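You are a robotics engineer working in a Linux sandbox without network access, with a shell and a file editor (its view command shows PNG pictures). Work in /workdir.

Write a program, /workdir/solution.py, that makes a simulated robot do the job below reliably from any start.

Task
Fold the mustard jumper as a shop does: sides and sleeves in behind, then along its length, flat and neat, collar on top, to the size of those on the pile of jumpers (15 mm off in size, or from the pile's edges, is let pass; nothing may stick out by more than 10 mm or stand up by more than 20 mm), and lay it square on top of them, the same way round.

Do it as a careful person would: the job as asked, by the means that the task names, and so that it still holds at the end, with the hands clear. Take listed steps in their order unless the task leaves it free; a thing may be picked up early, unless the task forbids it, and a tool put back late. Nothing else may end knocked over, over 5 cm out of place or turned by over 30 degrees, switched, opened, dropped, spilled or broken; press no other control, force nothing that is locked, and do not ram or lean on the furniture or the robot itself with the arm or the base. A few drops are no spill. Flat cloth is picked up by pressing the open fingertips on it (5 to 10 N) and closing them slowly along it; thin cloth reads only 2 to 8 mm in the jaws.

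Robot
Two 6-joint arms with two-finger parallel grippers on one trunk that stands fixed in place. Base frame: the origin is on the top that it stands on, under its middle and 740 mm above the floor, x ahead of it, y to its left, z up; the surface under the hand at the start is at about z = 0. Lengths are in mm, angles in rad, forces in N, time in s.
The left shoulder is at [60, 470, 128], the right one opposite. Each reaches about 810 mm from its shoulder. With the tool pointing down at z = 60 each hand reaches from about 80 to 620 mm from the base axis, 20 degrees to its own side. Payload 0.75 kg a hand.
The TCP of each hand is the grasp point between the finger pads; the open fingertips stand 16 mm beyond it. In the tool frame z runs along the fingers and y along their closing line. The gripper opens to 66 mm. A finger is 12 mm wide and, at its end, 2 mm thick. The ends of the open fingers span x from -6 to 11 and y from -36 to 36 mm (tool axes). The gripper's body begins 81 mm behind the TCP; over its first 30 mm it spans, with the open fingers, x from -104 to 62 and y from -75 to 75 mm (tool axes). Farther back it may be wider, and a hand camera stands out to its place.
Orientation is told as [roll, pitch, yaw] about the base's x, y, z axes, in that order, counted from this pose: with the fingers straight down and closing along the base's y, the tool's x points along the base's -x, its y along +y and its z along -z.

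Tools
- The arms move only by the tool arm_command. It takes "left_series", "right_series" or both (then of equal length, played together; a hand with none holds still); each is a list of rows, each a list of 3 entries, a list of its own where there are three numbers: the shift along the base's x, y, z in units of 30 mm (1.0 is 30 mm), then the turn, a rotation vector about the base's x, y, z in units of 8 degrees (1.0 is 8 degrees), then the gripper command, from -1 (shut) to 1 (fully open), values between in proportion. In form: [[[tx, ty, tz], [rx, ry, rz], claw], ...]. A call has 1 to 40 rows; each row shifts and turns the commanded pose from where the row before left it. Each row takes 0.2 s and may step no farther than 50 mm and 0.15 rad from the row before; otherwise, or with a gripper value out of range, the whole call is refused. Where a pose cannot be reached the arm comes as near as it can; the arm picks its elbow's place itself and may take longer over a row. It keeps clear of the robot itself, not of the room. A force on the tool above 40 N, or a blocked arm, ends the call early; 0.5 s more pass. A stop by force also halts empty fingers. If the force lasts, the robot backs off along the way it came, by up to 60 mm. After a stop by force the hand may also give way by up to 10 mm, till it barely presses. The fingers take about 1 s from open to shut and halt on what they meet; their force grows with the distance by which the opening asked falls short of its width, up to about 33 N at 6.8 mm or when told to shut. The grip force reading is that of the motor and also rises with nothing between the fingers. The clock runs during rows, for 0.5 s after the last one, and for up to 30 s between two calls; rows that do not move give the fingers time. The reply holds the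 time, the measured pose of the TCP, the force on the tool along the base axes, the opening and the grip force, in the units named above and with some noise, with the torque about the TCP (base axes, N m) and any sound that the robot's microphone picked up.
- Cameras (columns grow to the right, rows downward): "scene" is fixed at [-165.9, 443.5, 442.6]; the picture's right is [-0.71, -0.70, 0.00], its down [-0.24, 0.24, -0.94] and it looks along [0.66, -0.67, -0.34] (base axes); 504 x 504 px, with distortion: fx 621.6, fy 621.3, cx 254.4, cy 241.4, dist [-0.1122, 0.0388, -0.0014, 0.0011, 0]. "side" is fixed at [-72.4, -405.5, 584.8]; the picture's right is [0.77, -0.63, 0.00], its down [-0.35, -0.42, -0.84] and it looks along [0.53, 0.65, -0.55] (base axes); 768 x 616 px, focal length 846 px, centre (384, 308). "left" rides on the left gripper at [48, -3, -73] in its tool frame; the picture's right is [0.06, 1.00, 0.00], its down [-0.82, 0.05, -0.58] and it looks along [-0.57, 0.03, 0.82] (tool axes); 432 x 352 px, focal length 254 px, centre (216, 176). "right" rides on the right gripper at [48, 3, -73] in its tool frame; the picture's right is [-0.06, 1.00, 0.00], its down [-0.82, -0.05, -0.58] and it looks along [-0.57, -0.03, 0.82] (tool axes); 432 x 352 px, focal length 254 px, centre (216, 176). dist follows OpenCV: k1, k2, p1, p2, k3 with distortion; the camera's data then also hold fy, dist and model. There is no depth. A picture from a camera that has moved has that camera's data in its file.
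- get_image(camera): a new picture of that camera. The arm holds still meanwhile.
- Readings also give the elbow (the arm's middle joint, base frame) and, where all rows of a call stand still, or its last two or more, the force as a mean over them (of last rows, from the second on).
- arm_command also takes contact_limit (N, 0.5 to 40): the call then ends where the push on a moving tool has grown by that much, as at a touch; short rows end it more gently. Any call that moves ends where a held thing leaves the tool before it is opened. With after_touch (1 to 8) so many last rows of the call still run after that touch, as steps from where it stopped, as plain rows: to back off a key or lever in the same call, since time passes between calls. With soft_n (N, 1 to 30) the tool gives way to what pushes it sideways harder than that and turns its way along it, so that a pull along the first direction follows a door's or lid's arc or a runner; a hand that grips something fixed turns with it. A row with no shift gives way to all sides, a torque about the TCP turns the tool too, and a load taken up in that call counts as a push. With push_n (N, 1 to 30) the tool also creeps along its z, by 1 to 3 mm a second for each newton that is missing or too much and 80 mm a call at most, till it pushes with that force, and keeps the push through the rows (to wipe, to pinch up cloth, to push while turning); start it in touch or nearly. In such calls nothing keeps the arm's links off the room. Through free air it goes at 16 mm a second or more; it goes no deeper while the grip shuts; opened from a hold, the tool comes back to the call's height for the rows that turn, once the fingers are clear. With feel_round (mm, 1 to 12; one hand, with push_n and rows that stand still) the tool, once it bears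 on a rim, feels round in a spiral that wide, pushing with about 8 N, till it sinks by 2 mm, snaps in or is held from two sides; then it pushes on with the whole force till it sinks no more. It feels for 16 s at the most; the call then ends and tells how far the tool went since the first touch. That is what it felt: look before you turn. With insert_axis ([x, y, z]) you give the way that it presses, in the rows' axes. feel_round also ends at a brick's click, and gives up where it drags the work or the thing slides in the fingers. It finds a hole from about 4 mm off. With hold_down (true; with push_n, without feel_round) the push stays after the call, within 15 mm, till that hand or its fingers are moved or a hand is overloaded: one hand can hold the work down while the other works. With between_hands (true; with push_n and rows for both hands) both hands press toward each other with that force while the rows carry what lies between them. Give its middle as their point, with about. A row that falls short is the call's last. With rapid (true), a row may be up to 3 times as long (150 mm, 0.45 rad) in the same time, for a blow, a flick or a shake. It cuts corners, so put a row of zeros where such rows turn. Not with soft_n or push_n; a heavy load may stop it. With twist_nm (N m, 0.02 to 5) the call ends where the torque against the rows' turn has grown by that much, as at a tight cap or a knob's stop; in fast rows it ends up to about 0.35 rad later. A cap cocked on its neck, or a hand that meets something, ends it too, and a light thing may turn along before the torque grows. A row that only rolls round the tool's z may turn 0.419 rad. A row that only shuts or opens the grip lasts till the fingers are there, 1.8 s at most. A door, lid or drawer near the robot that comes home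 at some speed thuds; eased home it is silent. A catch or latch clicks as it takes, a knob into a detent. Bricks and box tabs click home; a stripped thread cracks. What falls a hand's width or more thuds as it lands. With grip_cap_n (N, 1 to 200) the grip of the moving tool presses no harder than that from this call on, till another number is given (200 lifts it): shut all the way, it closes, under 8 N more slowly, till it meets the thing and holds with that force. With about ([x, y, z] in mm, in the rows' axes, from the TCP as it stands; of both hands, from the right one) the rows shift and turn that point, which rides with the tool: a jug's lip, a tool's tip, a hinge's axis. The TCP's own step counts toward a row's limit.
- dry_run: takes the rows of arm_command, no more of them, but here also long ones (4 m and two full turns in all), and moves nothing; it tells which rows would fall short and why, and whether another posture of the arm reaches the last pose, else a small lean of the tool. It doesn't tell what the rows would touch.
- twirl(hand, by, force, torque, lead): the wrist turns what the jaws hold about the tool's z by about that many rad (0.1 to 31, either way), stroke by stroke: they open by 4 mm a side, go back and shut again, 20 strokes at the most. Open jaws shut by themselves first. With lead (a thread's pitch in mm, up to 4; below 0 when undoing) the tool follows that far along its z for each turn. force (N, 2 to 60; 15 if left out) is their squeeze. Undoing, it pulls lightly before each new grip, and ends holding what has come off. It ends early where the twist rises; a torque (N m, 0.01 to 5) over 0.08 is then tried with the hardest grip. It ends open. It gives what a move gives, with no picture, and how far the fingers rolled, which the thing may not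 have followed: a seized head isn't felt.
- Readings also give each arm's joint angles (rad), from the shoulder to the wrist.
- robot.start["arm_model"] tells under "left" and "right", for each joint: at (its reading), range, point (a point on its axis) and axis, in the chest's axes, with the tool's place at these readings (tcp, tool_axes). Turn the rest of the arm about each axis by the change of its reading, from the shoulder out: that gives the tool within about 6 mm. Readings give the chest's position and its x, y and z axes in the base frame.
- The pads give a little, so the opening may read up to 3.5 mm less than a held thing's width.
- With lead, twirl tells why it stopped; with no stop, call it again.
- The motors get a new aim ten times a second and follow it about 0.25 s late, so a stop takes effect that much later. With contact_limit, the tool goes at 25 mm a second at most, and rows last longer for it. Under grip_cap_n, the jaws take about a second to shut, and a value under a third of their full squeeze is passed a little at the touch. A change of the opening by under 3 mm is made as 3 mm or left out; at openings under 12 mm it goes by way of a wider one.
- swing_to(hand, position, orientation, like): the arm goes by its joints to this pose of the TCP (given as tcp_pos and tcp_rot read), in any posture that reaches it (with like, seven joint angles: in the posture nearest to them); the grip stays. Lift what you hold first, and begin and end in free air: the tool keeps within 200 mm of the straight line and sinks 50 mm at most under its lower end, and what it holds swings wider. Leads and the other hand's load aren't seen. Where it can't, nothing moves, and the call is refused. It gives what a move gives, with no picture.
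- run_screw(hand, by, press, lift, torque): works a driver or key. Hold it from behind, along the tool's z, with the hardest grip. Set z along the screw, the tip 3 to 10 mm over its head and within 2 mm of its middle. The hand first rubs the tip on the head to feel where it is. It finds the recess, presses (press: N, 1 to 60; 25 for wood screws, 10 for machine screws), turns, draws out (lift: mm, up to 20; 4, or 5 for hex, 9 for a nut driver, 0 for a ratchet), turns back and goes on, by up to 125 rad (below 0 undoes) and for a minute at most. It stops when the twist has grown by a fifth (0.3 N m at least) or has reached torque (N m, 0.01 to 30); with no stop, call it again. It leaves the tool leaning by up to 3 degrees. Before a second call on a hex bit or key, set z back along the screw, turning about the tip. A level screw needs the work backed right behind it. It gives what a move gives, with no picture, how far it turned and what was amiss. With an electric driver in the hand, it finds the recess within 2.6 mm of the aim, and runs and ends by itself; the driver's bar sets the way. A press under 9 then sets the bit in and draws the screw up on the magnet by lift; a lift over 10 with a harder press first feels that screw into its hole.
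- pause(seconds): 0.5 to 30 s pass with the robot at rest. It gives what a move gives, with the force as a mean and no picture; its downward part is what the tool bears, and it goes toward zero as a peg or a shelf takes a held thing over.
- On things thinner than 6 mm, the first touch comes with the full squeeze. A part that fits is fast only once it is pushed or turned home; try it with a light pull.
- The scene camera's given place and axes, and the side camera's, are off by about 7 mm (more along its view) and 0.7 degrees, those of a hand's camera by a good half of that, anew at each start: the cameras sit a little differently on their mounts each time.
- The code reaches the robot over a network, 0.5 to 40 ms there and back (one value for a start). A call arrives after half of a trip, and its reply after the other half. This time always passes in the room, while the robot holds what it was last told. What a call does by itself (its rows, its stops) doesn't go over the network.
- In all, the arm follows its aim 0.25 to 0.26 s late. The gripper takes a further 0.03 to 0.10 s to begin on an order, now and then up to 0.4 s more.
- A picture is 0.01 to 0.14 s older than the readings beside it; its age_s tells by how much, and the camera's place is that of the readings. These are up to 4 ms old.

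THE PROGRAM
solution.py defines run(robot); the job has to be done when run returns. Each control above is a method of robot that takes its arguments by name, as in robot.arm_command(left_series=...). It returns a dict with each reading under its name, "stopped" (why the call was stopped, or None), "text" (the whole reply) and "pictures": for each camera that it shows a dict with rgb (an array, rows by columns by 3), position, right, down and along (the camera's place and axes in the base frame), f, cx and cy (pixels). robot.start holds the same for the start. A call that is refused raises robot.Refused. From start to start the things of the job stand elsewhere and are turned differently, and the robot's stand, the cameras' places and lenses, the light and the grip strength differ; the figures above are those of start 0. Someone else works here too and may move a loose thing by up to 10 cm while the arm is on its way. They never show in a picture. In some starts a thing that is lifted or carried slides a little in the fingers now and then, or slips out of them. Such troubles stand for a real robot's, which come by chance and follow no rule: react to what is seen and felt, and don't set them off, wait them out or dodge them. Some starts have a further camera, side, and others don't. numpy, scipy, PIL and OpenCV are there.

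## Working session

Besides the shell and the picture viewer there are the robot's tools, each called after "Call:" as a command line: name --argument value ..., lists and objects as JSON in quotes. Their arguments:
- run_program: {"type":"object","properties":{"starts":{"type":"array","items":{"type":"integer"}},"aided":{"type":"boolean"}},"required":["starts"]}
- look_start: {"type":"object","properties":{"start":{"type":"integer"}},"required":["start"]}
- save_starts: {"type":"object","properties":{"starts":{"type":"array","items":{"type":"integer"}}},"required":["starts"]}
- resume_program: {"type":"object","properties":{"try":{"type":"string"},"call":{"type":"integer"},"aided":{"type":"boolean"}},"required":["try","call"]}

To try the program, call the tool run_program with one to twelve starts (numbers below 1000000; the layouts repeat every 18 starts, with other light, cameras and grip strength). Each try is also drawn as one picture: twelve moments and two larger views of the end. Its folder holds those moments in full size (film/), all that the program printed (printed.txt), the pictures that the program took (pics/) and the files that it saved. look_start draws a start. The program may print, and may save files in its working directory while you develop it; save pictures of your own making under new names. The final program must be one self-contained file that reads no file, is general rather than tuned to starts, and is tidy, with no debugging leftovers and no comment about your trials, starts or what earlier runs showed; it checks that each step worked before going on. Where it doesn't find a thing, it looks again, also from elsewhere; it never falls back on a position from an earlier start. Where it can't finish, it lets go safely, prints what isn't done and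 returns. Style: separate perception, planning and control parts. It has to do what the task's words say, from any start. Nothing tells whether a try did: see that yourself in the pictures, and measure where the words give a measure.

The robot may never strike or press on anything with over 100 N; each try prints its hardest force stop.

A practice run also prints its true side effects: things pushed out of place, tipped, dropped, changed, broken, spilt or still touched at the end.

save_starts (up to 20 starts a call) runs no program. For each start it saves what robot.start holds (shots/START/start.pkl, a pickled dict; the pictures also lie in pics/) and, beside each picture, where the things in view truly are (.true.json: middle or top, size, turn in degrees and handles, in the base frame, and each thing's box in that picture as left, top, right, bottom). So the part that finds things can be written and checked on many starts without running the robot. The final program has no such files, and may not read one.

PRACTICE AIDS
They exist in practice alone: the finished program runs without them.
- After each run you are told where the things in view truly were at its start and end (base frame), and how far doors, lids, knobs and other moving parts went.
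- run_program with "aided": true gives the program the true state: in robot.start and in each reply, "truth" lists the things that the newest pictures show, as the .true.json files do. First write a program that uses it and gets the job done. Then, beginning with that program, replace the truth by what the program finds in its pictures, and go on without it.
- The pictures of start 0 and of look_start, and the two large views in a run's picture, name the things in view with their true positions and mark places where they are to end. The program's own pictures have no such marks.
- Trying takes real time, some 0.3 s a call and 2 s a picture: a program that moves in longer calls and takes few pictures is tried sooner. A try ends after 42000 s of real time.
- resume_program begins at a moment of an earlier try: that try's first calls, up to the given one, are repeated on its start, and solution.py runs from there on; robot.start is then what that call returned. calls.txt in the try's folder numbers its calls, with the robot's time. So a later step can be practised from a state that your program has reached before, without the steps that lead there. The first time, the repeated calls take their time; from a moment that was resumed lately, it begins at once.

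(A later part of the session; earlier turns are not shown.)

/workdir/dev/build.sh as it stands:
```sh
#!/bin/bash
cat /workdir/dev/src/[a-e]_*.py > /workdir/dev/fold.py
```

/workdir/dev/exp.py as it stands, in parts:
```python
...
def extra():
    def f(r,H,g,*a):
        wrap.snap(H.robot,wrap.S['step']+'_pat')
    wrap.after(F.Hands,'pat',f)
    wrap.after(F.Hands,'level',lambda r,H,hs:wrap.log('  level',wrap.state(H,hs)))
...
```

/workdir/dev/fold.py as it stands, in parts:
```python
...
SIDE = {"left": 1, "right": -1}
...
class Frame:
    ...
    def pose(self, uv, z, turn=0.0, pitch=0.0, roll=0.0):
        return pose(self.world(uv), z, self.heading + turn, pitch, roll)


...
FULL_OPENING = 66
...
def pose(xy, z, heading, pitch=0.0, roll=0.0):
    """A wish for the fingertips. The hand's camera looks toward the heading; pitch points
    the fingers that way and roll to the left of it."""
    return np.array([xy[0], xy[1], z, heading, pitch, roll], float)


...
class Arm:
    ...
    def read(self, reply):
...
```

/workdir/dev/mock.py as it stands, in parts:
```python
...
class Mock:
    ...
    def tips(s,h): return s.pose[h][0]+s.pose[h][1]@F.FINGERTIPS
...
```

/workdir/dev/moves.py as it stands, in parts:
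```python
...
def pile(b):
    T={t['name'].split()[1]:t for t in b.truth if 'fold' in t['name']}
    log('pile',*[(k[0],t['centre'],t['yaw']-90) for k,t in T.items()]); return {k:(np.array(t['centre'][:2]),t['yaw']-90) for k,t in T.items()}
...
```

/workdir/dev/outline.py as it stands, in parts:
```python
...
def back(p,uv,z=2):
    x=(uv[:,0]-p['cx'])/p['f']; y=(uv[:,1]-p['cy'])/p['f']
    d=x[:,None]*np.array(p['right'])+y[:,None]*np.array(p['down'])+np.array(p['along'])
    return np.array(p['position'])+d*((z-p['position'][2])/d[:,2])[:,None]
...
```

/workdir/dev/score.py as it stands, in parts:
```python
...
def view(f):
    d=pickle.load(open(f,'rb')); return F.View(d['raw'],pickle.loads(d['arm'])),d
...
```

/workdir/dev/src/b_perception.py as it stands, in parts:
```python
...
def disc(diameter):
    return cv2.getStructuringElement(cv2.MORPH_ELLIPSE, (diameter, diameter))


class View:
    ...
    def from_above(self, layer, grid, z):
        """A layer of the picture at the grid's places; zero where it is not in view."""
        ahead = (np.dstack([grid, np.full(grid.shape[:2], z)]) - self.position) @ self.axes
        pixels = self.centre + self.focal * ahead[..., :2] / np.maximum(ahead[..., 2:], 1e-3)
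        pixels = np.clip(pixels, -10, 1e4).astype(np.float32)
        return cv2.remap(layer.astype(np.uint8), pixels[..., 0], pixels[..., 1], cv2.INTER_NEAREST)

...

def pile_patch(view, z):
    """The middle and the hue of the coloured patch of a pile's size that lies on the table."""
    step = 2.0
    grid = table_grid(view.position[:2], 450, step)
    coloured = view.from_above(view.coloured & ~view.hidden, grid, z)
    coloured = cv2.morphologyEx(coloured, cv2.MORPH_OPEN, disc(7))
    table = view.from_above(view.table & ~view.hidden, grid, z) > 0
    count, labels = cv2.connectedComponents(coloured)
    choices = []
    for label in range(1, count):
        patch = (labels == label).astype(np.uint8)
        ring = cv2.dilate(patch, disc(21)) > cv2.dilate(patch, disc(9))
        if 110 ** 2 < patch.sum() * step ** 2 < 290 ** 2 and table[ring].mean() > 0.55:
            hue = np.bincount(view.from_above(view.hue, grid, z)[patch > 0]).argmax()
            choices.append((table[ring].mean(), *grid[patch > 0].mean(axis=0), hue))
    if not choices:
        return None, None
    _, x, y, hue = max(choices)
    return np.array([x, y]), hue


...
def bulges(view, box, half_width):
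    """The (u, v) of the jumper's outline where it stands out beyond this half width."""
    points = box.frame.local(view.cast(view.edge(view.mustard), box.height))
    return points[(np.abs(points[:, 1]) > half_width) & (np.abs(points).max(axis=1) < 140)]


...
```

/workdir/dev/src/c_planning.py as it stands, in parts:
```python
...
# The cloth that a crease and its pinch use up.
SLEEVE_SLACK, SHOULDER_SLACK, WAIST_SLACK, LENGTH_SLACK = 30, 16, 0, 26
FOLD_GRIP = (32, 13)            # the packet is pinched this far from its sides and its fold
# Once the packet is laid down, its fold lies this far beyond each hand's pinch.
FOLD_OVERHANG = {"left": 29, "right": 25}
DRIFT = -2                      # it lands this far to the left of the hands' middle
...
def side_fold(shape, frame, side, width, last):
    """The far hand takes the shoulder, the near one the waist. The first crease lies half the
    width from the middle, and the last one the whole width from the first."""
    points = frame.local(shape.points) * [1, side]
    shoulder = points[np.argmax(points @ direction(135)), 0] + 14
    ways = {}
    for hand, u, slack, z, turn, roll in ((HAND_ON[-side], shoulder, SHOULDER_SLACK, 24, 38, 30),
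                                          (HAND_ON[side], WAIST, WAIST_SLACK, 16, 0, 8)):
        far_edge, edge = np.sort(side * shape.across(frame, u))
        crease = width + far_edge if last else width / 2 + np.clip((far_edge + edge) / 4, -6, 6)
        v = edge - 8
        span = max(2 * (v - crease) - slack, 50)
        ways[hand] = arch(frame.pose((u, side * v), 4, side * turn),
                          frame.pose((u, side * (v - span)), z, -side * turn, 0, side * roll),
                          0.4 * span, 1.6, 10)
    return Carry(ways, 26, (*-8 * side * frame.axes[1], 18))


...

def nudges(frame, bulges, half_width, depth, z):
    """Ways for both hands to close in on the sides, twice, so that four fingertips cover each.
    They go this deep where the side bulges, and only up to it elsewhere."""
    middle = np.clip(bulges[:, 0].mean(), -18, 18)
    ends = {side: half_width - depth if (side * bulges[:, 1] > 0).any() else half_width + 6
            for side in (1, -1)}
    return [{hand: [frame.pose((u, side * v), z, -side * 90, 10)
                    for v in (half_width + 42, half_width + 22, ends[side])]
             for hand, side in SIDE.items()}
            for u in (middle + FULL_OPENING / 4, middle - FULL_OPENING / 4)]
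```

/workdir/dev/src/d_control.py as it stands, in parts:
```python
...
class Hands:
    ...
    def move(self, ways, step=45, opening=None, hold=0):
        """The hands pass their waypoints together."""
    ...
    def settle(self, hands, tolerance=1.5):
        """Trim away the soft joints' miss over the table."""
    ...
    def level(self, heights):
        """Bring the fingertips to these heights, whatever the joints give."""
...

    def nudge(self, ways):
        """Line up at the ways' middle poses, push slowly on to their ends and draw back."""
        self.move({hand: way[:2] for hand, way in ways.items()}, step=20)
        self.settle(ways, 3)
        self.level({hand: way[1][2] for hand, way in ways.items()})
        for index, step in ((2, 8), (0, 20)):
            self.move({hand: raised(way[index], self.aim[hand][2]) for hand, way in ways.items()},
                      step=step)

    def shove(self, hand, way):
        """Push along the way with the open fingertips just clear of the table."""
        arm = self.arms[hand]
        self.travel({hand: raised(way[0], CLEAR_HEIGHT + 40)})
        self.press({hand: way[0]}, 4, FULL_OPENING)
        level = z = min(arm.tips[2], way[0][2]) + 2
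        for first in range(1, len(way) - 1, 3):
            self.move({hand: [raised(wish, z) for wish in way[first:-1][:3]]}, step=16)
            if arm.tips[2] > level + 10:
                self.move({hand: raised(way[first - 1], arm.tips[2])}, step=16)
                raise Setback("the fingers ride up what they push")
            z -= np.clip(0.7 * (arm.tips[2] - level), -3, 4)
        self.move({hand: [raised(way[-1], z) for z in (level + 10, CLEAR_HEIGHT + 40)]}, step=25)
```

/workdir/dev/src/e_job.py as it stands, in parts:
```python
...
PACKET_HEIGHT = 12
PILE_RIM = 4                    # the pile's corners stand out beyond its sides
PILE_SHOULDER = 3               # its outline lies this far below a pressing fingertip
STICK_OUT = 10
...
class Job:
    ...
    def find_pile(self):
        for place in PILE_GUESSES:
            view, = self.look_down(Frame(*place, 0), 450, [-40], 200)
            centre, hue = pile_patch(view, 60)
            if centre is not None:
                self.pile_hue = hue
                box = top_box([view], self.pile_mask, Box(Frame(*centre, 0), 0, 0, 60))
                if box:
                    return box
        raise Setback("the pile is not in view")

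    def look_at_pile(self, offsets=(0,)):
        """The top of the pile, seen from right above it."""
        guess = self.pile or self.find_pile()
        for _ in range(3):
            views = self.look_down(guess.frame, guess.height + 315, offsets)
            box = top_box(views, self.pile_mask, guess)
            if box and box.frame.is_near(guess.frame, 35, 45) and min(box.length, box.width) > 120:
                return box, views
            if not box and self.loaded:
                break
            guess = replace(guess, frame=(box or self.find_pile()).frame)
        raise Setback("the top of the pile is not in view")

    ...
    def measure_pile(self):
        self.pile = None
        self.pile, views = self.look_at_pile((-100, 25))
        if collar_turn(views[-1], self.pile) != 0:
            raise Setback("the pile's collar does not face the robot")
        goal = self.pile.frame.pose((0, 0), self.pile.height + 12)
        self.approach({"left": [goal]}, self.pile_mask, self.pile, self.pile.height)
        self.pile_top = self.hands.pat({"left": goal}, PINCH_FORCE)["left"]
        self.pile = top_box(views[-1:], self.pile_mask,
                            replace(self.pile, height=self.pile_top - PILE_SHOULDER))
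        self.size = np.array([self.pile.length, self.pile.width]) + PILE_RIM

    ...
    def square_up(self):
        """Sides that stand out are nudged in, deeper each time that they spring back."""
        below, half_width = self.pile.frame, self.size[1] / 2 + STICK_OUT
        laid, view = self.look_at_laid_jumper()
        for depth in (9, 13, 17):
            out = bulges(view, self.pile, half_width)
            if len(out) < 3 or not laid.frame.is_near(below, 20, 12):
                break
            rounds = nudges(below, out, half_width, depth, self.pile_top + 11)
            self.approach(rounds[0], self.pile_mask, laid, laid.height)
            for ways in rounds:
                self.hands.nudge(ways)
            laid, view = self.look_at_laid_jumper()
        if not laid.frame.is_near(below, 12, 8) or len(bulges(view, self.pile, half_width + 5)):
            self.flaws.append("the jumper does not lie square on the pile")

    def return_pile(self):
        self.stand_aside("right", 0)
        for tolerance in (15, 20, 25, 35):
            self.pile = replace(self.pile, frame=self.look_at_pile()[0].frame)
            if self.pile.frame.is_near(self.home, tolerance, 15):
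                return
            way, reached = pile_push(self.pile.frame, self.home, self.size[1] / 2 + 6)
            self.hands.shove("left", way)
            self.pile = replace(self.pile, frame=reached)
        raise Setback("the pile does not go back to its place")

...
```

View /tmp/s.png

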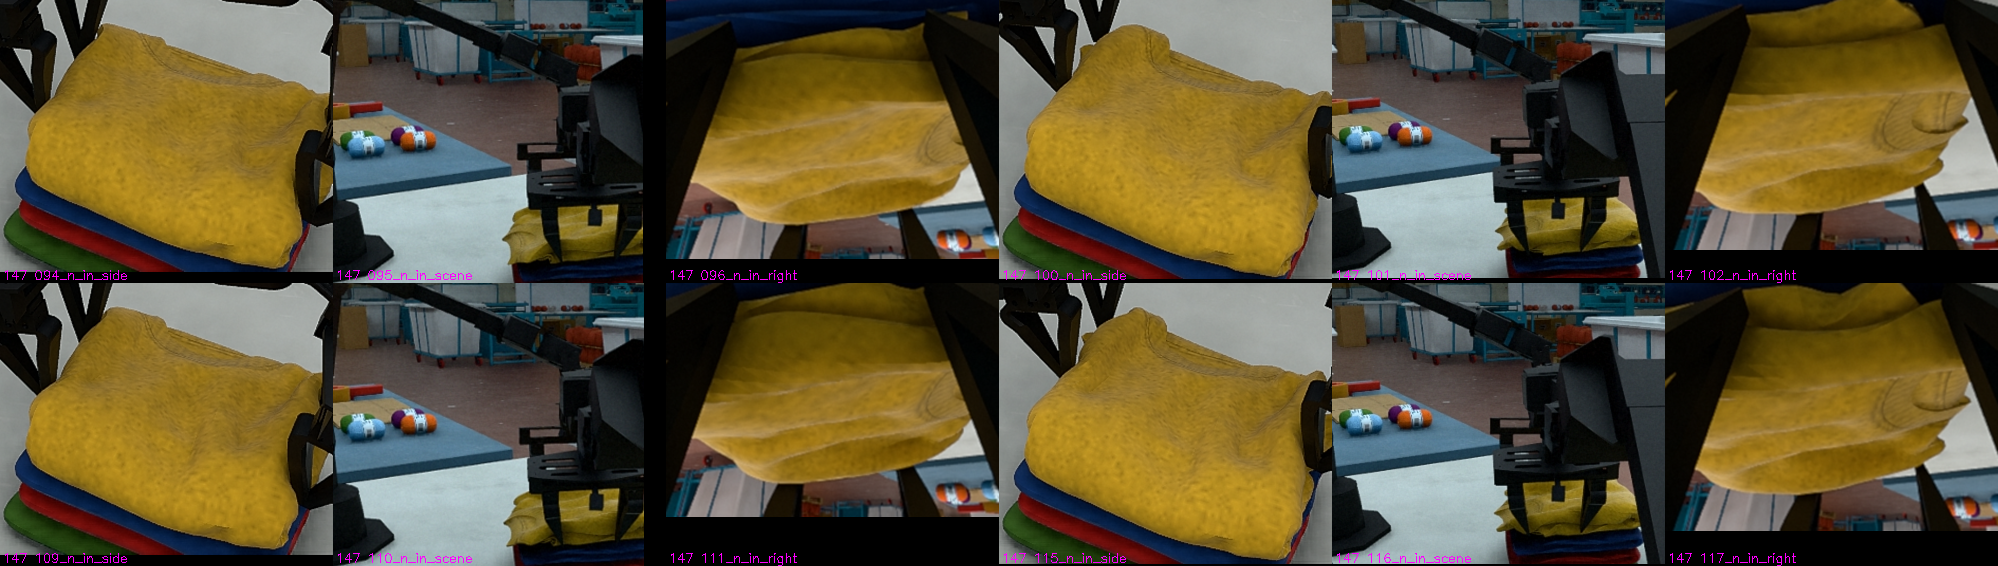

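```bash
cd /workdir/dev; cp fold.py fold_035.txt; python3 - <<'E'
import re
def sub(f,a,b):
    s=open(f).read(); assert s.count(a)==1,(f,a,s.count(a)); open(f,'w').write(s.replace(a,b))
s=open('src/c_planning.py').read(); i=s.index('def nudges(')
s=s[:i]+'''def nudges(frame, bulges, half_width, depth, z):
    """Two rounds of ways on which both hands close in on the sides and rise as they draw back.
    Where a side bulges they go this deep, at last with a fingertip on its farthest point."""
    rounds = [{}, {}]
    for hand, side in SIDE.items():
        own = bulges[side * bulges[:, 1] > 0]
        points, end = (own, half_width - depth) if len(own) else (bulges, half_width + 6)
        peak = np.clip(points[np.abs(points[:, 1]).argmax(), 0], -66, 66)
        for ways, inward in zip(rounds, (FULL_OPENING, FULL_OPENING / 2)):
            u = peak - np.copysign(inward, peak)
            ways[hand] = [frame.pose((u, side * v), z + lift, -side * 90, 10) for v, lift in (
                (half_width + 42, 0), (half_width + 22, 0), (end, 0), (end + 8, 22),
                (half_width + 42, 22))]
    return rounds


'''
open('src/c_planning.py','w').write(s)
s=open('src/d_control.py').read(); i=s.index('    def nudge('); j=s.index('    def shove(')
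s=s[:i]+'''    def nudge(self, ways):
        """Line up at the ways' second poses, push slowly on to the third and draw back."""
        self.move({hand: way[:2] for hand, way in ways.items()}, step=20)
        self.settle(ways, 3)
        self.level({hand: way[1][2] for hand, way in ways.items()})
        ways = {hand: np.array(way) + self.aim[hand] - way[1] for hand, way in ways.items()}
        self.move({hand: way[2] for hand, way in ways.items()}, step=8)
        self.move({hand: way[3:] for hand, way in ways.items()}, step=16)

'''+s[j:]
open('src/d_control.py','w').write(s)
sub('src/d_control.py','''            z -= np.clip(0.7 * (arm.tips[2] - level), -3, 4)
''','''            z -= np.clip(min(0.7 * (arm.tips[2] - level), 0.4 * (6 - arm.support)), -3, 4)
''')
sub('src/b_perception.py','''def pile_patch(view, z):
    """The middle and the hue of the coloured patch of a pile's size that lies on the table."""''','''def pile_patch(view, mask, z):
    """The middle and the hue of the mask's patch of a pile's size that lies on the table."""''')
sub('src/b_perception.py','''    coloured = view.from_above(view.coloured & ~view.hidden, grid, z)
    coloured = cv2.morphologyEx(coloured, cv2.MORPH_OPEN, disc(7))
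''','''    mask = cv2.morphologyEx(view.from_above(mask & ~view.hidden, grid, z), cv2.MORPH_OPEN, disc(7))
''')
sub('src/b_perception.py','cv2.connectedComponents(coloured)','cv2.connectedComponents(mask)')
sub('src/e_job.py','pile_patch(view, 60)','pile_patch(view, view.mustard if self.loaded else view.coloured, 60)')
sub('src/e_job.py','''            if not box and self.loaded:
                break
''','')
sub('src/e_job.py','self.pile_top + 11)','self.pile_top + 13)')
E
./build.sh; awk 'length>100' fold.py; cat > ../solution.py <<'E'
import sys; sys.path.insert(0,'/workdir/dev')
import wrap, exp, fold as F, numpy as np
def run(robot):
    exp.extra(); wrap.run(robot,ck='/workdir/runs/035_start147/ck_square.pk')
E
```

```text
(no output)
```

Call:
resume_program --try "035_start147" --call 317 --aided true

```text
start 147: the program ran to its end; ended at 471 s after 61 calls; force stops 0; side effects: none; picture: runs/037_start147/film.png
truly, at the start (base frame, mm): mustard jumper middle [367.0, 0.0, 2.0], its own corners (two of the hem, then the upper outer ends) [[468.0, 353.0, 6.0], [468.0, -353.0, 6.0], [225.0, -164.0, 1.0], [225.0, 164.0, 1.0]], the middle of its top edge [184.0, 0.0, 2.0], 100% lying open; folded blue jumper middle [468.0, 532.0, 64.0], turned 91.0 degrees
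truly, at the end (base frame, mm): mustard jumper middle [488.0, 528.0, 91.0], its own corners (two of the hem, then the upper outer ends) [[540.0, 561.0, 92.0], [545.0, 494.0, 93.0], [403.0, 566.0, 83.0], [418.0, 507.0, 84.0]], the middle of its top edge [370.0, 517.0, 71.0], 24% lying open; folded blue jumper middle [468.0, 529.0, 64.0], turned 91.0 degrees; folded red jumper middle [465.0, 527.0, 38.0], turned 92.0 degrees; folded green jumper middle [466.0, 528.0, 13.0], turned 87.0 degrees
```

```bash
cd /workdir; cut -c1-250 runs/037_start147/log.txt | sed 's/T:M.*top11. / /'; cd dev; python3 sheet.py 037_start147 'square_left,square_end*,clear_end*' 6 1800
```

```text
== square call 317 t 0 real 0
  top (350,167,-22.1) 180x185 h93   b(357,171,-23) r(355,174,-22) g(360,167,-24)
  bulges 95 5 17 [-98  99] [-92, 97] [-94, 98] [-93, 94] [-91, 91] [-90, 89]
  level |l [412, 265, 84] e[-2, -1, 6] F1 g66.0 |r [317, 52, 83] e[0, 0, -1] F-2 g66.0
   slid |l [398, 238, 82] e[-3, 1, 4] F1 g66.0 |r [328, 80, 85] e[0, -1, 1] F1 g66.0
   slid |l [417, 283, 91] e[-5, -2, -9] F-2 g66.0 |r [307, 36, 83] e[-1, 1, -22] F1 g66.0
  level |l [386, 278, 82] e[2, -2, -9] F-2 g66.0 |r [285, 66, 82] e[-1, 0, -1] F-2 g66.0
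   slid |l [373, 252, 84] e[1, 1, -6] F-0 g66.0 |r [299, 95, 83] e[1, 1, 0] F1 g66.0
   slid |l [395, 293, 105] e[3, -5, -8] F-2 g66.0 |r [279, 49, 84] e[1, 1, -21] F0 g66.0
  top (350,166,-22.9) 180x179 h93   b(357,171,-23) r(355,174,-22) g(360,167,-24)
  bulges 95 6 0 [-97  94] [-90, 94] [-94, 92] [-91, 90] [-89, 88] [-89, 85]
  level |l [412, 266, 85] e[-2, -1, 5] F1 g66.0 |r [320, 53, 81] e[0, 1, -2] F0 g66.0
   slid |l [406, 254, 84] e[-1, 2, 4] F2 g66.0 |r [334, 85, 81] e[1, 1, -3] F2 g66.0
   slid |l [417, 285, 94] e[-4, 0, -9] F-1 g66.0 |r [310, 36, 83] e[-1, 3, -22] F1 g66.0
  level |l [380, 283, 83] e[-3, 3, -10] F-2 g66.0 |r [289, 65, 83] e[0, 1, 0] F-1 g66.0
   slid |l [372, 269, 83] e[-5, 3, -10] F-1 g66.0 |r [303, 98, 83] e[0, 1, -1] F2 g66.0
   slid |l [388, 299, 105] e[-3, 1, -10] F-1 g66.0 |r [282, 49, 83] e[1, 3, -23] F1 g66.0
  top (350,167,-22.4) 182x177 h93   b(357,171,-23) r(356,174,-22) g(360,167,-24)
  bulges 95 0 0 [-94  94] [-89, 94] [-92, 92] [-89, 90] [-86, 88] [-85, 85]
  bulges 100 0 0 [-94  94] [-89, 94] [-92, 92] [-89, 90] [-86, 88] [-85, 85]
== return call 354 t 442 real 175
  top (350,167,-22.3) 182x177 h93   b(357,171,-23) r(356,174,-22) g(360,167,-24)
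  press |l [299, 44, 2] e[0, 1, 9] F16 g66.0
   slid |l [323, 110, 3] e[-2, 0, -1] F8 g66.0
   slid |l [339, 152, 3] e[-3, 0, -2] F7 g66.0
   slid |l [357, 193, 4] e[-4, 0, -3] F5 g66.0
   slid |l [377, 233, 4] e[-4, -1, -3] F5 g66.0
   slid |l [395, 275, 4] e[-5, 0, -3] F3 g66.0
   slid |l [415, 315, 4] e[-4, -2, -3] F3 g66.0
   slid |l [433, 356, 4] e[-4, -2, -4] F2 g66.0
   slid |l [446, 401, 4] e[-6, -1, -4] F4 g66.0
   slid |l [454, 429, 7] e[-6, -2, -1] F-0 g66.0
  shoved [316.0, 83.0, 6.0, -112.0, -32.0, 0.0] [461.0, 432.0, 6.0, -92.0, -32.0, 0.0]
  top (463,523,0.9) 183x178 h93   b(468,529,1) r(465,527,2) g(466,528,-3)
== clear call 376 t 470 real 292
END [] t 471 real 294   b(468,529,1) r(465,527,2) g(466,528,-3)
```

View /tmp/s.png

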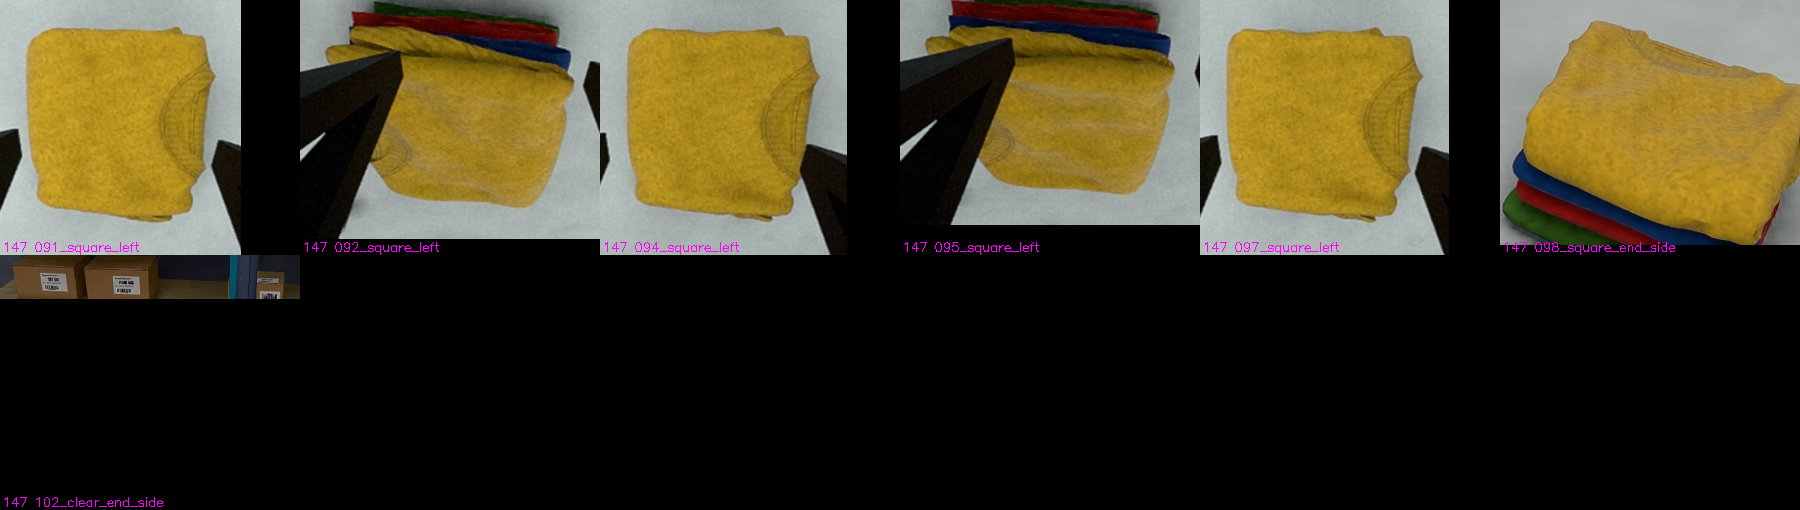

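```bash
cd /workdir/dev; python3 - <<'E'
def sub(f,a,b):
    s=open(f).read(); assert s.count(a)==1,(f,a,s.count(a)); open(f,'w').write(s.replace(a,b))
sub('src/c_planning.py','''SLEEVE_SLACK, SHOULDER_SLACK, WAIST_SLACK, LENGTH_SLACK = 30, 16, 0, 26
''','''SLEEVE_SLACK, SHOULDER_SLACK, LENGTH_SLACK = 30, 16, 23
HEM_TAPER = 6                   # the waist goes farther in, to stay hidden under the chest
''')
sub('src/c_planning.py','WAIST, WAIST_SLACK,','WAIST, -HEM_TAPER,')
sub('src/c_planning.py','{"left": 29, "right": 25}','{"left": 31, "right": 27}')
sub('src/e_job.py','''PILE_RIM = 4                    # the pile's corners stand out beyond its sides''','''PILE_RIM = 2                    # the pile's corners stand out this far beyond its sides''')
sub('src/e_job.py','self.size = np.array([self.pile.length, self.pile.width]) + PILE_RIM','self.size = self.pile.length, self.pile.width')
sub('src/e_job.py','self.size[1] / 2 + STICK_OUT','self.size[1] / 2 + PILE_RIM + STICK_OUT')
sub('src/e_job.py','self.size[1] / 2 + 6)','self.size[1] / 2 + PILE_RIM + 6)')
E
./build.sh; awk 'length>100' fold.py; cat > ../solution.py <<'E'
import sys; sys.path.insert(0,'/workdir/dev')
import wrap, exp, fold as F, numpy as np
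def run(robot):
    exp.extra(); wrap.run(robot)
E
OMP_NUM_THREADS=1 timeout 500 python3 mock.py 3 2>&1 | tail -5
```

```text
     length pole 18 right [114. -36.  55.]
     turn pole 12 right [150. -17.  52.]
     lay clash 2 [420. 189. 102.] [379.  91. 103.]
     lay pole 1 right [167.  66. 303.]
     return pile 13 left [448. 397.  14.]
```

Call:
run_program --starts '[147,151,153,155,122,146,150,152,154,96,95,77]' --aided true

```text
start 147: the program ran to its end; ended at 508 s after 406 calls; force stops 0; side effects: none; picture: runs/038_start147/film.png
truly, at the start (base frame, mm): mustard jumper middle [367.0, 0.0, 2.0], its own corners (two of the hem, then the upper outer ends) [[468.0, 353.0, 6.0], [468.0, -353.0, 6.0], [225.0, -164.0, 1.0], [225.0, 164.0, 1.0]], the middle of its top edge [184.0, 0.0, 2.0], 100% lying open; folded blue jumper middle [468.0, 532.0, 64.0], turned 91.0 degrees
truly, at the end (base frame, mm): mustard jumper middle [487.0, 527.0, 92.0], its own corners (two of the hem, then the upper outer ends) [[538.0, 555.0, 91.0], [537.0, 492.0, 95.0], [403.0, 584.0, 94.0], [420.0, 500.0, 82.0]], the middle of its top edge [381.0, 519.0, 84.0], 22% lying open; folded blue jumper middle [467.0, 529.0, 64.0], turned 91.0 degrees; folded red jumper middle [465.0, 527.0, 38.0], turned 92.0 degrees; folded green jumper middle [467.0, 527.0, 13.0], turned 88.0 degrees

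start 151: the program ran to its end; ended at 450 s after 373 calls; force stops 0; side effects: none; picture: runs/038_start151/film.png
truly, at the start (base frame, mm): mustard jumper middle [406.0, -65.0, 2.0], its own corners (two of the hem, then the upper outer ends) [[511.0, 287.0, 6.0], [503.0, -419.0, 6.0], [263.0, -228.0, 1.0], [266.0, 101.0, 1.0]], the middle of its top edge [223.0, -63.0, 2.0], 100% lying open
truly, at the end (base frame, mm): mustard jumper middle [466.0, 567.0, 92.0], its own corners (two of the hem, then the upper outer ends) [[506.0, 605.0, 90.0], [531.0, 529.0, 90.0], [373.0, 619.0, 95.0], [417.0, 538.0, 88.0]], the middle of its top edge [363.0, 539.0, 80.0], 22% lying open; folded blue jumper middle [446.0, 563.0, 64.0], turned 100.0 degrees; folded red jumper middle [443.0, 550.0, 38.0], turned 101.0 degrees; folded green jumper middle [449.0, 552.0, 13.0], turned 98.0 degrees

start 153: the program ran to its end; ended at 411 s after 350 calls; force stops 0; side effects: none; picture: runs/038_start153/film.png
truly, at the start (base frame, mm): mustard jumper middle [317.0, 0.0, 2.0], its own corners (two of the hem, then the upper outer ends) [[418.0, 353.0, 6.0], [418.0, -353.0, 6.0], [175.0, -164.0, 1.0], [175.0, 164.0, 1.0]], the middle of its top edge [134.0, 0.0, 2.0], 100% lying open
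truly, at the end (base frame, mm): mustard jumper middle [320.0, 561.0, 92.0], its own corners (two of the hem, then the upper outer ends) [[364.0, 621.0, 83.0], [377.0, 532.0, 85.0], [244.0, 572.0, 90.0], [261.0, 528.0, 86.0]], the middle of its top edge [207.0, 550.0, 78.0], 23% lying open; folded blue jumper middle [293.0, 557.0, 64.0], turned 100.0 degrees; folded red jumper middle [290.0, 544.0, 38.0], turned 101.0 degrees; folded green jumper middle [296.0, 546.0, 13.0], turned 98.0 degrees

start 155: the program ran to its end; ended at 428 s after 379 calls; force stops 0; side effects: none; picture: runs/038_start155/film.png
truly, at the start (base frame, mm): mustard jumper middle [402.0, -8.0, 2.0], its own corners (two of the hem, then the upper outer ends) [[506.0, 344.0, 6.0], [500.0, -362.0, 6.0], [259.0, -171.0, 1.0], [262.0, 157.0, 1.0]], the middle of its top edge [219.0, -6.0, 2.0], 100% lying open; folded blue jumper middle [428.0, 588.0, 64.0], turned 109.0 degrees; folded red jumper middle [425.0, 575.0, 38.0], turned 110.0 degrees; folded green jumper middle [433.0, 571.0, 13.0], turned 107.0 degrees
truly, at the end (base frame, mm): mustard jumper middle [460.0, 595.0, 91.0], its own corners (two of the hem, then the upper outer ends) [[482.0, 652.0, 83.0], [522.0, 563.0, 85.0], [388.0, 597.0, 83.0], [415.0, 541.0, 91.0]], the middle of its top edge [358.0, 563.0, 88.0], 23% lying open; folded blue jumper middle [430.0, 586.0, 64.0], turned 106.0 degrees; folded red jumper middle [427.0, 573.0, 38.0], turned 107.0 degrees; folded green jumper middle [433.0, 570.0, 13.0], turned 103.0 degrees

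start 122: the program ran to its end; ended at 418 s after 359 calls; force stops 0; side effects: none; picture: runs/038_start122/film.png
truly, at the start (base frame, mm): mustard jumper middle [342.0, -170.0, 2.0], its own corners (two of the hem, then the upper outer ends) [[507.0, 158.0, 6.0], [375.0, -536.0, 6.0], [172.0, -305.0, 1.0], [234.0, 18.0, 1.0]], the middle of its top edge [162.0, -136.0, 2.0], 100% lying open; folded blue jumper middle [394.0, 413.0, 64.0], turned 95.0 degrees; folded red jumper middle [390.0, 405.0, 38.0], turned 96.0 degrees; folded green jumper middle [397.0, 403.0, 13.0], turned 93.0 degrees
truly, at the end (base frame, mm): mustard jumper middle [419.0, 421.0, 94.0], its own corners (two of the hem, then the upper outer ends) [[460.0, 453.0, 84.0], [454.0, 373.0, 98.0], [361.0, 433.0, 88.0], [368.0, 398.0, 82.0]], the middle of its top edge [312.0, 422.0, 78.0], 21% lying open; folded blue jumper middle [403.0, 421.0, 64.0], turned 96.0 degrees; folded red jumper middle [400.0, 412.0, 38.0], turned 97.0 degrees; folded green jumper middle [406.0, 413.0, 13.0], turned 94.0 degrees

start 146: the program ran to its end; ended at 395 s after 334 calls; force stops 0; side effects: none; picture: runs/038_start146/film.png
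truly, at the start (base frame, mm): mustard jumper middle [277.0, -64.0, 2.0], its own corners (two of the hem, then the upper outer ends) [[372.0, 291.0, 6.0], [384.0, -415.0, 6.0], [138.0, -231.0, 1.0], [133.0, 98.0, 1.0]], the middle of its top edge [94.0, -67.0, 2.0], 100% lying open
truly, at the end (base frame, mm): mustard jumper middle [290.0, 576.0, 93.0], its own corners (two of the hem, then the upper outer ends) [[316.0, 626.0, 88.0], [347.0, 553.0, 88.0], [231.0, 567.0, 87.0], [244.0, 542.0, 88.0]], the middle of its top edge [186.0, 532.0, 78.0], 22% lying open; folded blue jumper middle [272.0, 563.0, 64.0], turned 120.0 degrees; folded red jumper middle [266.0, 553.0, 38.0], turned 121.0 degrees; folded green jumper middle [274.0, 553.0, 13.0], turned 118.0 degrees

start 150: the program ran to its end; ended at 442 s after 365 calls; force stops 0; side effects: none; picture: runs/038_start150/film.png
truly, at the start (base frame, mm): mustard jumper middle [367.0, -50.0, 2.0], its own corners (two of the hem, then the upper outer ends) [[468.0, 303.0, 6.0], [468.0, -403.0, 6.0], [225.0, -214.0, 1.0], [225.0, 114.0, 1.0]], the middle of its top edge [184.0, -50.0, 2.0], 100% lying open; folded blue jumper middle [336.0, 478.0, 64.0], turned 111.0 degrees; folded red jumper middle [333.0, 465.0, 38.0], turned 112.0 degrees; folded green jumper middle [340.0, 462.0, 13.0], turned 110.0 degrees
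truly, at the end (base frame, mm): mustard jumper middle [360.0, 483.0, 92.0], its own corners (two of the hem, then the upper outer ends) [[393.0, 533.0, 85.0], [418.0, 462.0, 83.0], [268.0, 505.0, 87.0], [344.0, 427.0, 85.0]], the middle of its top edge [266.0, 436.0, 84.0], 23% lying open; folded blue jumper middle [337.0, 476.0, 64.0], turned 111.0 degrees; folded red jumper middle [334.0, 464.0, 38.0], turned 112.0 degrees; folded green jumper middle [340.0, 463.0, 13.0], turned 108.0 degrees

start 152: the program ran to its end; ended at 428 s after 353 calls; force stops 0; side effects: none; picture: runs/038_start152/film.png
truly, at the start (base frame, mm): mustard jumper middle [305.0, -62.0, 2.0], its own corners (two of the hem, then the upper outer ends) [[368.0, 300.0, 6.0], [443.0, -403.0, 6.0], [182.0, -241.0, 1.0], [147.0, 86.0, 1.0]], the middle of its top edge [123.0, -82.0, 2.0], 100% lying open; folded blue jumper middle [333.0, 529.0, 64.0], turned 81.0 degrees; folded red jumper middle [325.0, 530.0, 38.0], turned 82.0 degrees; folded green jumper middle [331.0, 524.0, 13.0], turned 79.0 degrees
truly, at the end (base frame, mm): mustard jumper middle [358.0, 522.0, 91.0], its own corners (two of the hem, then the upper outer ends) [[423.0, 574.0, 87.0], [401.0, 469.0, 85.0], [303.0, 550.0, 82.0], [292.0, 487.0, 84.0]], the middle of its top edge [249.0, 534.0, 78.0], 22% lying open; folded blue jumper middle [337.0, 527.0, 64.0], turned 85.0 degrees; folded red jumper middle [330.0, 527.0, 38.0], turned 86.0 degrees; folded green jumper middle [336.0, 524.0, 13.0], turned 83.0 degrees

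start 154: the program ran to its end; ended at 489 s after 381 calls; force stops 0; side effects: none; picture: runs/038_start154/film.png
truly, at the start (base frame, mm): mustard jumper middle [377.0, -44.0, 2.0], its own corners (two of the hem, then the upper outer ends) [[494.0, 304.0, 6.0], [462.0, -402.0, 6.0], [228.0, -202.0, 1.0], [243.0, 126.0, 1.0]], the middle of its top edge [194.0, -36.0, 2.0], 100% lying open; folded blue jumper middle [329.0, 533.0, 64.0], turned 74.0 degrees; folded red jumper middle [324.0, 535.0, 38.0], turned 75.0 degrees; folded green jumper middle [329.0, 528.0, 13.0], turned 73.0 degrees
truly, at the end (base frame, mm): mustard jumper middle [360.0, 520.0, 92.0], its own corners (two of the hem, then the upper outer ends) [[412.0, 535.0, 92.0], [392.0, 484.0, 87.0], [308.0, 574.0, 94.0], [295.0, 515.0, 82.0]], the middle of its top edge [260.0, 542.0, 84.0], 22% lying open; folded blue jumper middle [330.0, 529.0, 64.0], turned 78.0 degrees; folded red jumper middle [324.0, 530.0, 38.0], turned 79.0 degrees; folded green jumper middle [330.0, 526.0, 13.0], turned 76.0 degrees

start 96: the program ran to its end; ended at 411 s after 346 calls; force stops 0; side effects: none; picture: runs/038_start96/film.png
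truly, at the start (base frame, mm): mustard jumper middle [367.0, -50.0, 2.0], its own corners (two of the hem, then the upper outer ends) [[468.0, 303.0, 6.0], [468.0, -403.0, 6.0], [225.0, -214.0, 1.0], [225.0, 114.0, 1.0]], the middle of its top edge [184.0, -50.0, 2.0], 100% lying open
truly, at the end (base frame, mm): mustard jumper middle [368.0, 482.0, 92.0], its own corners (two of the hem, then the upper outer ends) [[409.0, 521.0, 89.0], [417.0, 463.0, 93.0], [298.0, 504.0, 85.0], [311.0, 429.0, 82.0]], the middle of its top edge [260.0, 451.0, 80.0], 23% lying open; folded blue jumper middle [335.0, 477.0, 64.0], turned 112.0 degrees; folded red jumper middle [333.0, 466.0, 38.0], turned 113.0 degrees; folded green jumper middle [339.0, 464.0, 13.0], turned 109.0 degrees

start 95: the program ran to its end; ended at 443 s after 383 calls; force stops 0; side effects: none; picture: runs/038_start95/film.png
truly, at the start (base frame, mm): mustard jumper middle [417.0, -144.0, 2.0], its own corners (two of the hem, then the upper outer ends) [[506.0, 213.0, 6.0], [530.0, -493.0, 6.0], [281.0, -313.0, 1.0], [270.0, 15.0, 1.0]], the middle of its top edge [234.0, -150.0, 2.0], 100% lying open; folded blue jumper middle [425.0, 427.0, 64.0], turned 100.0 degrees; folded red jumper middle [422.0, 413.0, 38.0], turned 101.0 degrees; folded green jumper middle [429.0, 411.0, 13.0], turned 98.0 degrees
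truly, at the end (base frame, mm): mustard jumper middle [452.0, 436.0, 93.0], its own corners (two of the hem, then the upper outer ends) [[502.0, 477.0, 89.0], [506.0, 400.0, 84.0], [366.0, 456.0, 88.0], [404.0, 424.0, 85.0]], the middle of its top edge [345.0, 413.0, 87.0], 21% lying open; folded blue jumper middle [432.0, 428.0, 64.0], turned 94.0 degrees; folded red jumper middle [430.0, 421.0, 38.0], turned 96.0 degrees; folded green jumper middle [435.0, 423.0, 13.0], turned 92.0 degrees

start 77: the program ran to its end; ended at 506 s after 414 calls; force stops 0; side effects: none; picture: runs/038_start77/film.png
truly, at the start (base frame, mm): mustard jumper middle [417.0, -144.0, 2.0], its own corners (two of the hem, then the upper outer ends) [[506.0, 213.0, 6.0], [530.0, -493.0, 6.0], [281.0, -313.0, 1.0], [270.0, 15.0, 1.0]], the middle of its top edge [234.0, -150.0, 2.0], 100% lying open; folded blue jumper middle [425.0, 427.0, 64.0], turned 100.0 degrees
truly, at the end (base frame, mm): mustard jumper middle [443.0, 424.0, 93.0], its own corners (two of the hem, then the upper outer ends) [[495.0, 466.0, 91.0], [485.0, 393.0, 91.0], [361.0, 489.0, 97.0], [379.0, 399.0, 82.0]], the middle of its top edge [335.0, 415.0, 70.0], 23% lying open; folded blue jumper middle [432.0, 425.0, 64.0], turned 91.0 degrees; folded red jumper middle [428.0, 423.0, 38.0], turned 92.0 degrees; folded green jumper middle [431.0, 422.0, 13.0], turned 88.0 degrees
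```

```bash
cd /workdir/dev; cp fold.py ../solution.py; grep -E "SETBACK|END|Trace" ../runs/038_*/log.txt | cut -c9-150; for s in ../runs/038_*; do echo "## $s"; grep -E "bulges 9[0-7]" $s/log.txt | cut -c1-120; done;  python3 score.py 038
```

```text
038_start122/log.txt:END [] t 418 real 6416  T:M neck[312, 422, 78] c[419, 421, 94] top134 b(403,421,6) r(400,412,7) g(406,413,4)
038_start146/log.txt:END [] t 395 real 6126  T:M neck[186, 532, 78] c[290, 576, 93] top118 b(272,563,30) r(266,553,31) g(274,553,28)
038_start147/log.txt:END [] t 508 real 6701  T:M neck[381, 519, 84] c[487, 527, 92] top117 b(467,529,1) r(465,527,2) g(467,527,-2)
038_start150/log.txt:END [] t 442 real 6135  T:M neck[266, 436, 84] c[360, 483, 92] top114 b(337,476,21) r(334,464,22) g(340,463,18)
038_start151/log.txt:END [] t 450 real 6375  T:M neck[363, 539, 80] c[466, 567, 92] top116 b(446,563,10) r(443,550,11) g(449,552,8)
038_start152/log.txt:END [] t 428 real 6125  T:M neck[249, 534, 78] c[358, 522, 91] top113 b(337,527,-5) r(330,527,-4) g(336,524,-7)
038_start153/log.txt:END [] t 411 real 6294  T:M neck[207, 550, 78] c[320, 561, 92] top114 b(293,557,10) r(290,544,11) g(296,546,8)
038_start154/log.txt:END [] t 489 real 6571  T:M neck[260, 542, 84] c[360, 520, 92] top122 b(330,529,-12) r(324,530,-11) g(330,526,-14)
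038_start155/log.txt:END [] t 428 real 6652  T:M neck[358, 563, 88] c[460, 595, 91] top114 b(430,586,16) r(427,573,17) g(433,570,13)
038_start77/log.txt:END ['the jumper does not lie square on the pile'] t 506 real 6550  T:M neck[335, 415, 70] c[443, 424, 93] top117 b(432,42
038_start95/log.txt:END [] t 443 real 6369  T:M neck[345, 413, 87] c[452, 436, 93] top117 b(432,428,4) r(430,421,6) g(435,423,2)
038_start96/log.txt:END [] t 411 real 6074  T:M neck[260, 451, 80] c[368, 482, 92] top117 b(335,477,22) r(333,466,23) g(339,464,19)
## ../runs/038_start122
  bulges 94 0 0 [-90  88] [-87, 87] [-82, 87] [-82, 86] [-90, 86] [-87, 88]
## ../runs/038_start146
  bulges 95 0 0 [-87  92] [-79, 90] [-77, 92] [-79, 91] [-84, 90] [-87, 90]
## ../runs/038_start147
  bulges 95 0 30 [-94 100] [-93, 99] [-94, 100] [-93, 98] [-89, 91] [-87, 85]
  bulges 95 0 11 [-94  96] [-93, 95] [-94, 95] [-92, 93] [-89, 88] [-87, 83]
  bulges 95 0 3 [-94  96] [-93, 95] [-94, 93] [-93, 91] [-89, 87] [-87, 81]
## ../runs/038_start150
  bulges 95 22 14 [-97  96] [-87, 96] [-96, 96] [-96, 94] [-95, 92] [-92, 88]
  bulges 95 6 0 [-95  92] [-88, 92] [-95, 88] [-94, 90] [-93, 90] [-88, 87]
  bulges 95 0 0 [-94  91] [-86, 90] [-93, 88] [-94, 90] [-88, 90] [-88, 87]
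## ../runs/038_start151
  bulges 94 0 30 [-88  99] [-87, 98] [-88, 98] [-87, 98] [-85, 94] [-83, 88]
  bulges 94 0 6 [-88  95] [-88, 94] [-88, 93] [-87, 93] [-85, 90] [-83, 86]
  bulges 94 0 0 [-88  91] [-87, 89] [-88, 90] [-87, 90] [-85, 87] [-83, 84]
## ../runs/038_start152
  bulges 95 15 0 [-97  86] [-94, 86] [-97, 86] [-93, 85] [-93, 83] [-91, 86]
  bulges 95 0 0 [-92  86] [-91, 86] [-91, 86] [-90, 85] [-88, 84] [-86, 86]
## ../runs/038_start153
  bulges 95 0 0 [-86  89] [-80, 89] [-81, 88] [-82, 88] [-85, 84] [-86, 81]
## ../runs/038_start154
  bulges 95 22 0 [-101   93] [-101, 84] [-97, 90] [-91, 90] [-88, 89] [-88, 92]
  bulges 95 16 0 [-97  93] [-96, 85] [-95, 90] [-89, 91] [-86, 90] [-87, 92]
  bulges 95 10 0 [-95  93] [-94, 85] [-94, 90] [-89, 91] [-83, 89] [-86, 92]
## ../runs/038_start155
  bulges 96 0 0 [-94  91] [-80, 87] [-93, 89] [-94, 90] [-93, 88] [-90, 90]
## ../runs/038_start77
  bulges 94 24 37 [-100  102] [-100, 98] [-97, 100] [-93, 101] [-90, 97] [-87, 89]
  bulges 94 17 30 [-99  99] [-99, 99] [-97, 98] [-90, 96] [-89, 93] [-86, 86]
  bulges 94 14 2 [-103   94] [-103, 94] [-96, 92] [-88, 92] [-87, 89] [-85, 83]
## ../runs/038_start95
  bulges 95 0 4 [-83  96] [-76, 96] [-77, 93] [-76, 90] [-81, 87] [-82, 85]
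  bulges 95 0 0 [-83  91] [-76, 91] [-77, 89] [-76, 87] [-81, 87] [-82, 85]
## ../runs/038_start96
  bulges 95 35 1 [-97  95] [-92, 87] [-94, 95] [-97, 92] [-97, 90] [-96, 90]
  bulges 95 0 0 [-94  91] [-89, 84] [-93, 89] [-94, 86] [-94, 86] [-93, 86]
77 near/far/right/left median [89, 82, 87, 86] max [97, 84, 101, 88] size 172x174 top40 neck[-98, -8] z70
95 near/far/right/left median [88, 86, 79, 85] max [96, 89, 85, 90] size 174x165 top41 neck[-87, -8] z86
96 near/far/right/left median [78, 97, 93, 86] max [89, 102, 95, 90] size 176x180 top40 neck[-79, 3] z80
122 near/far/right/left median [86, 80, 84, 85] max [94, 83, 91, 88] size 166x170 top57 neck[-89, 8] z78
146 near/far/right/left median [87, 87, 79, 90] max [96, 88, 87, 92] size 174x170 top42 neck[-89, 16] z78
147 near/far/right/left median [86, 85, 93, 87] max [95, 88, 94, 92] size 172x180 top40 neck[-87, -7] z84
150 near/far/right/left median [83, 91, 89, 89] max [93, 94, 94, 91] size 174x178 top38 neck[-81, -12] z84
151 near/far/right/left median [84, 89, 88, 88] max [93, 92, 89, 90] size 174x176 top39 neck[-86, -7] z80
152 near/far/right/left median [86, 89, 91, 85] max [95, 91, 93, 86] size 176x176 top36 neck[-87, -1] z78
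153 near/far/right/left median [85, 95, 82, 88] max [94, 98, 86, 89] size 180x170 top37 neck[-87, 8] z78
154 near/far/right/left median [75, 95, 84, 89] max [84, 97, 90, 91] size 170x174 top46 neck[-71, 0] z84
155 near/far/right/left median [77, 98, 92, 90] max [85, 100, 94, 91] size 176x182 top37 neck[-75, 0] z88
```

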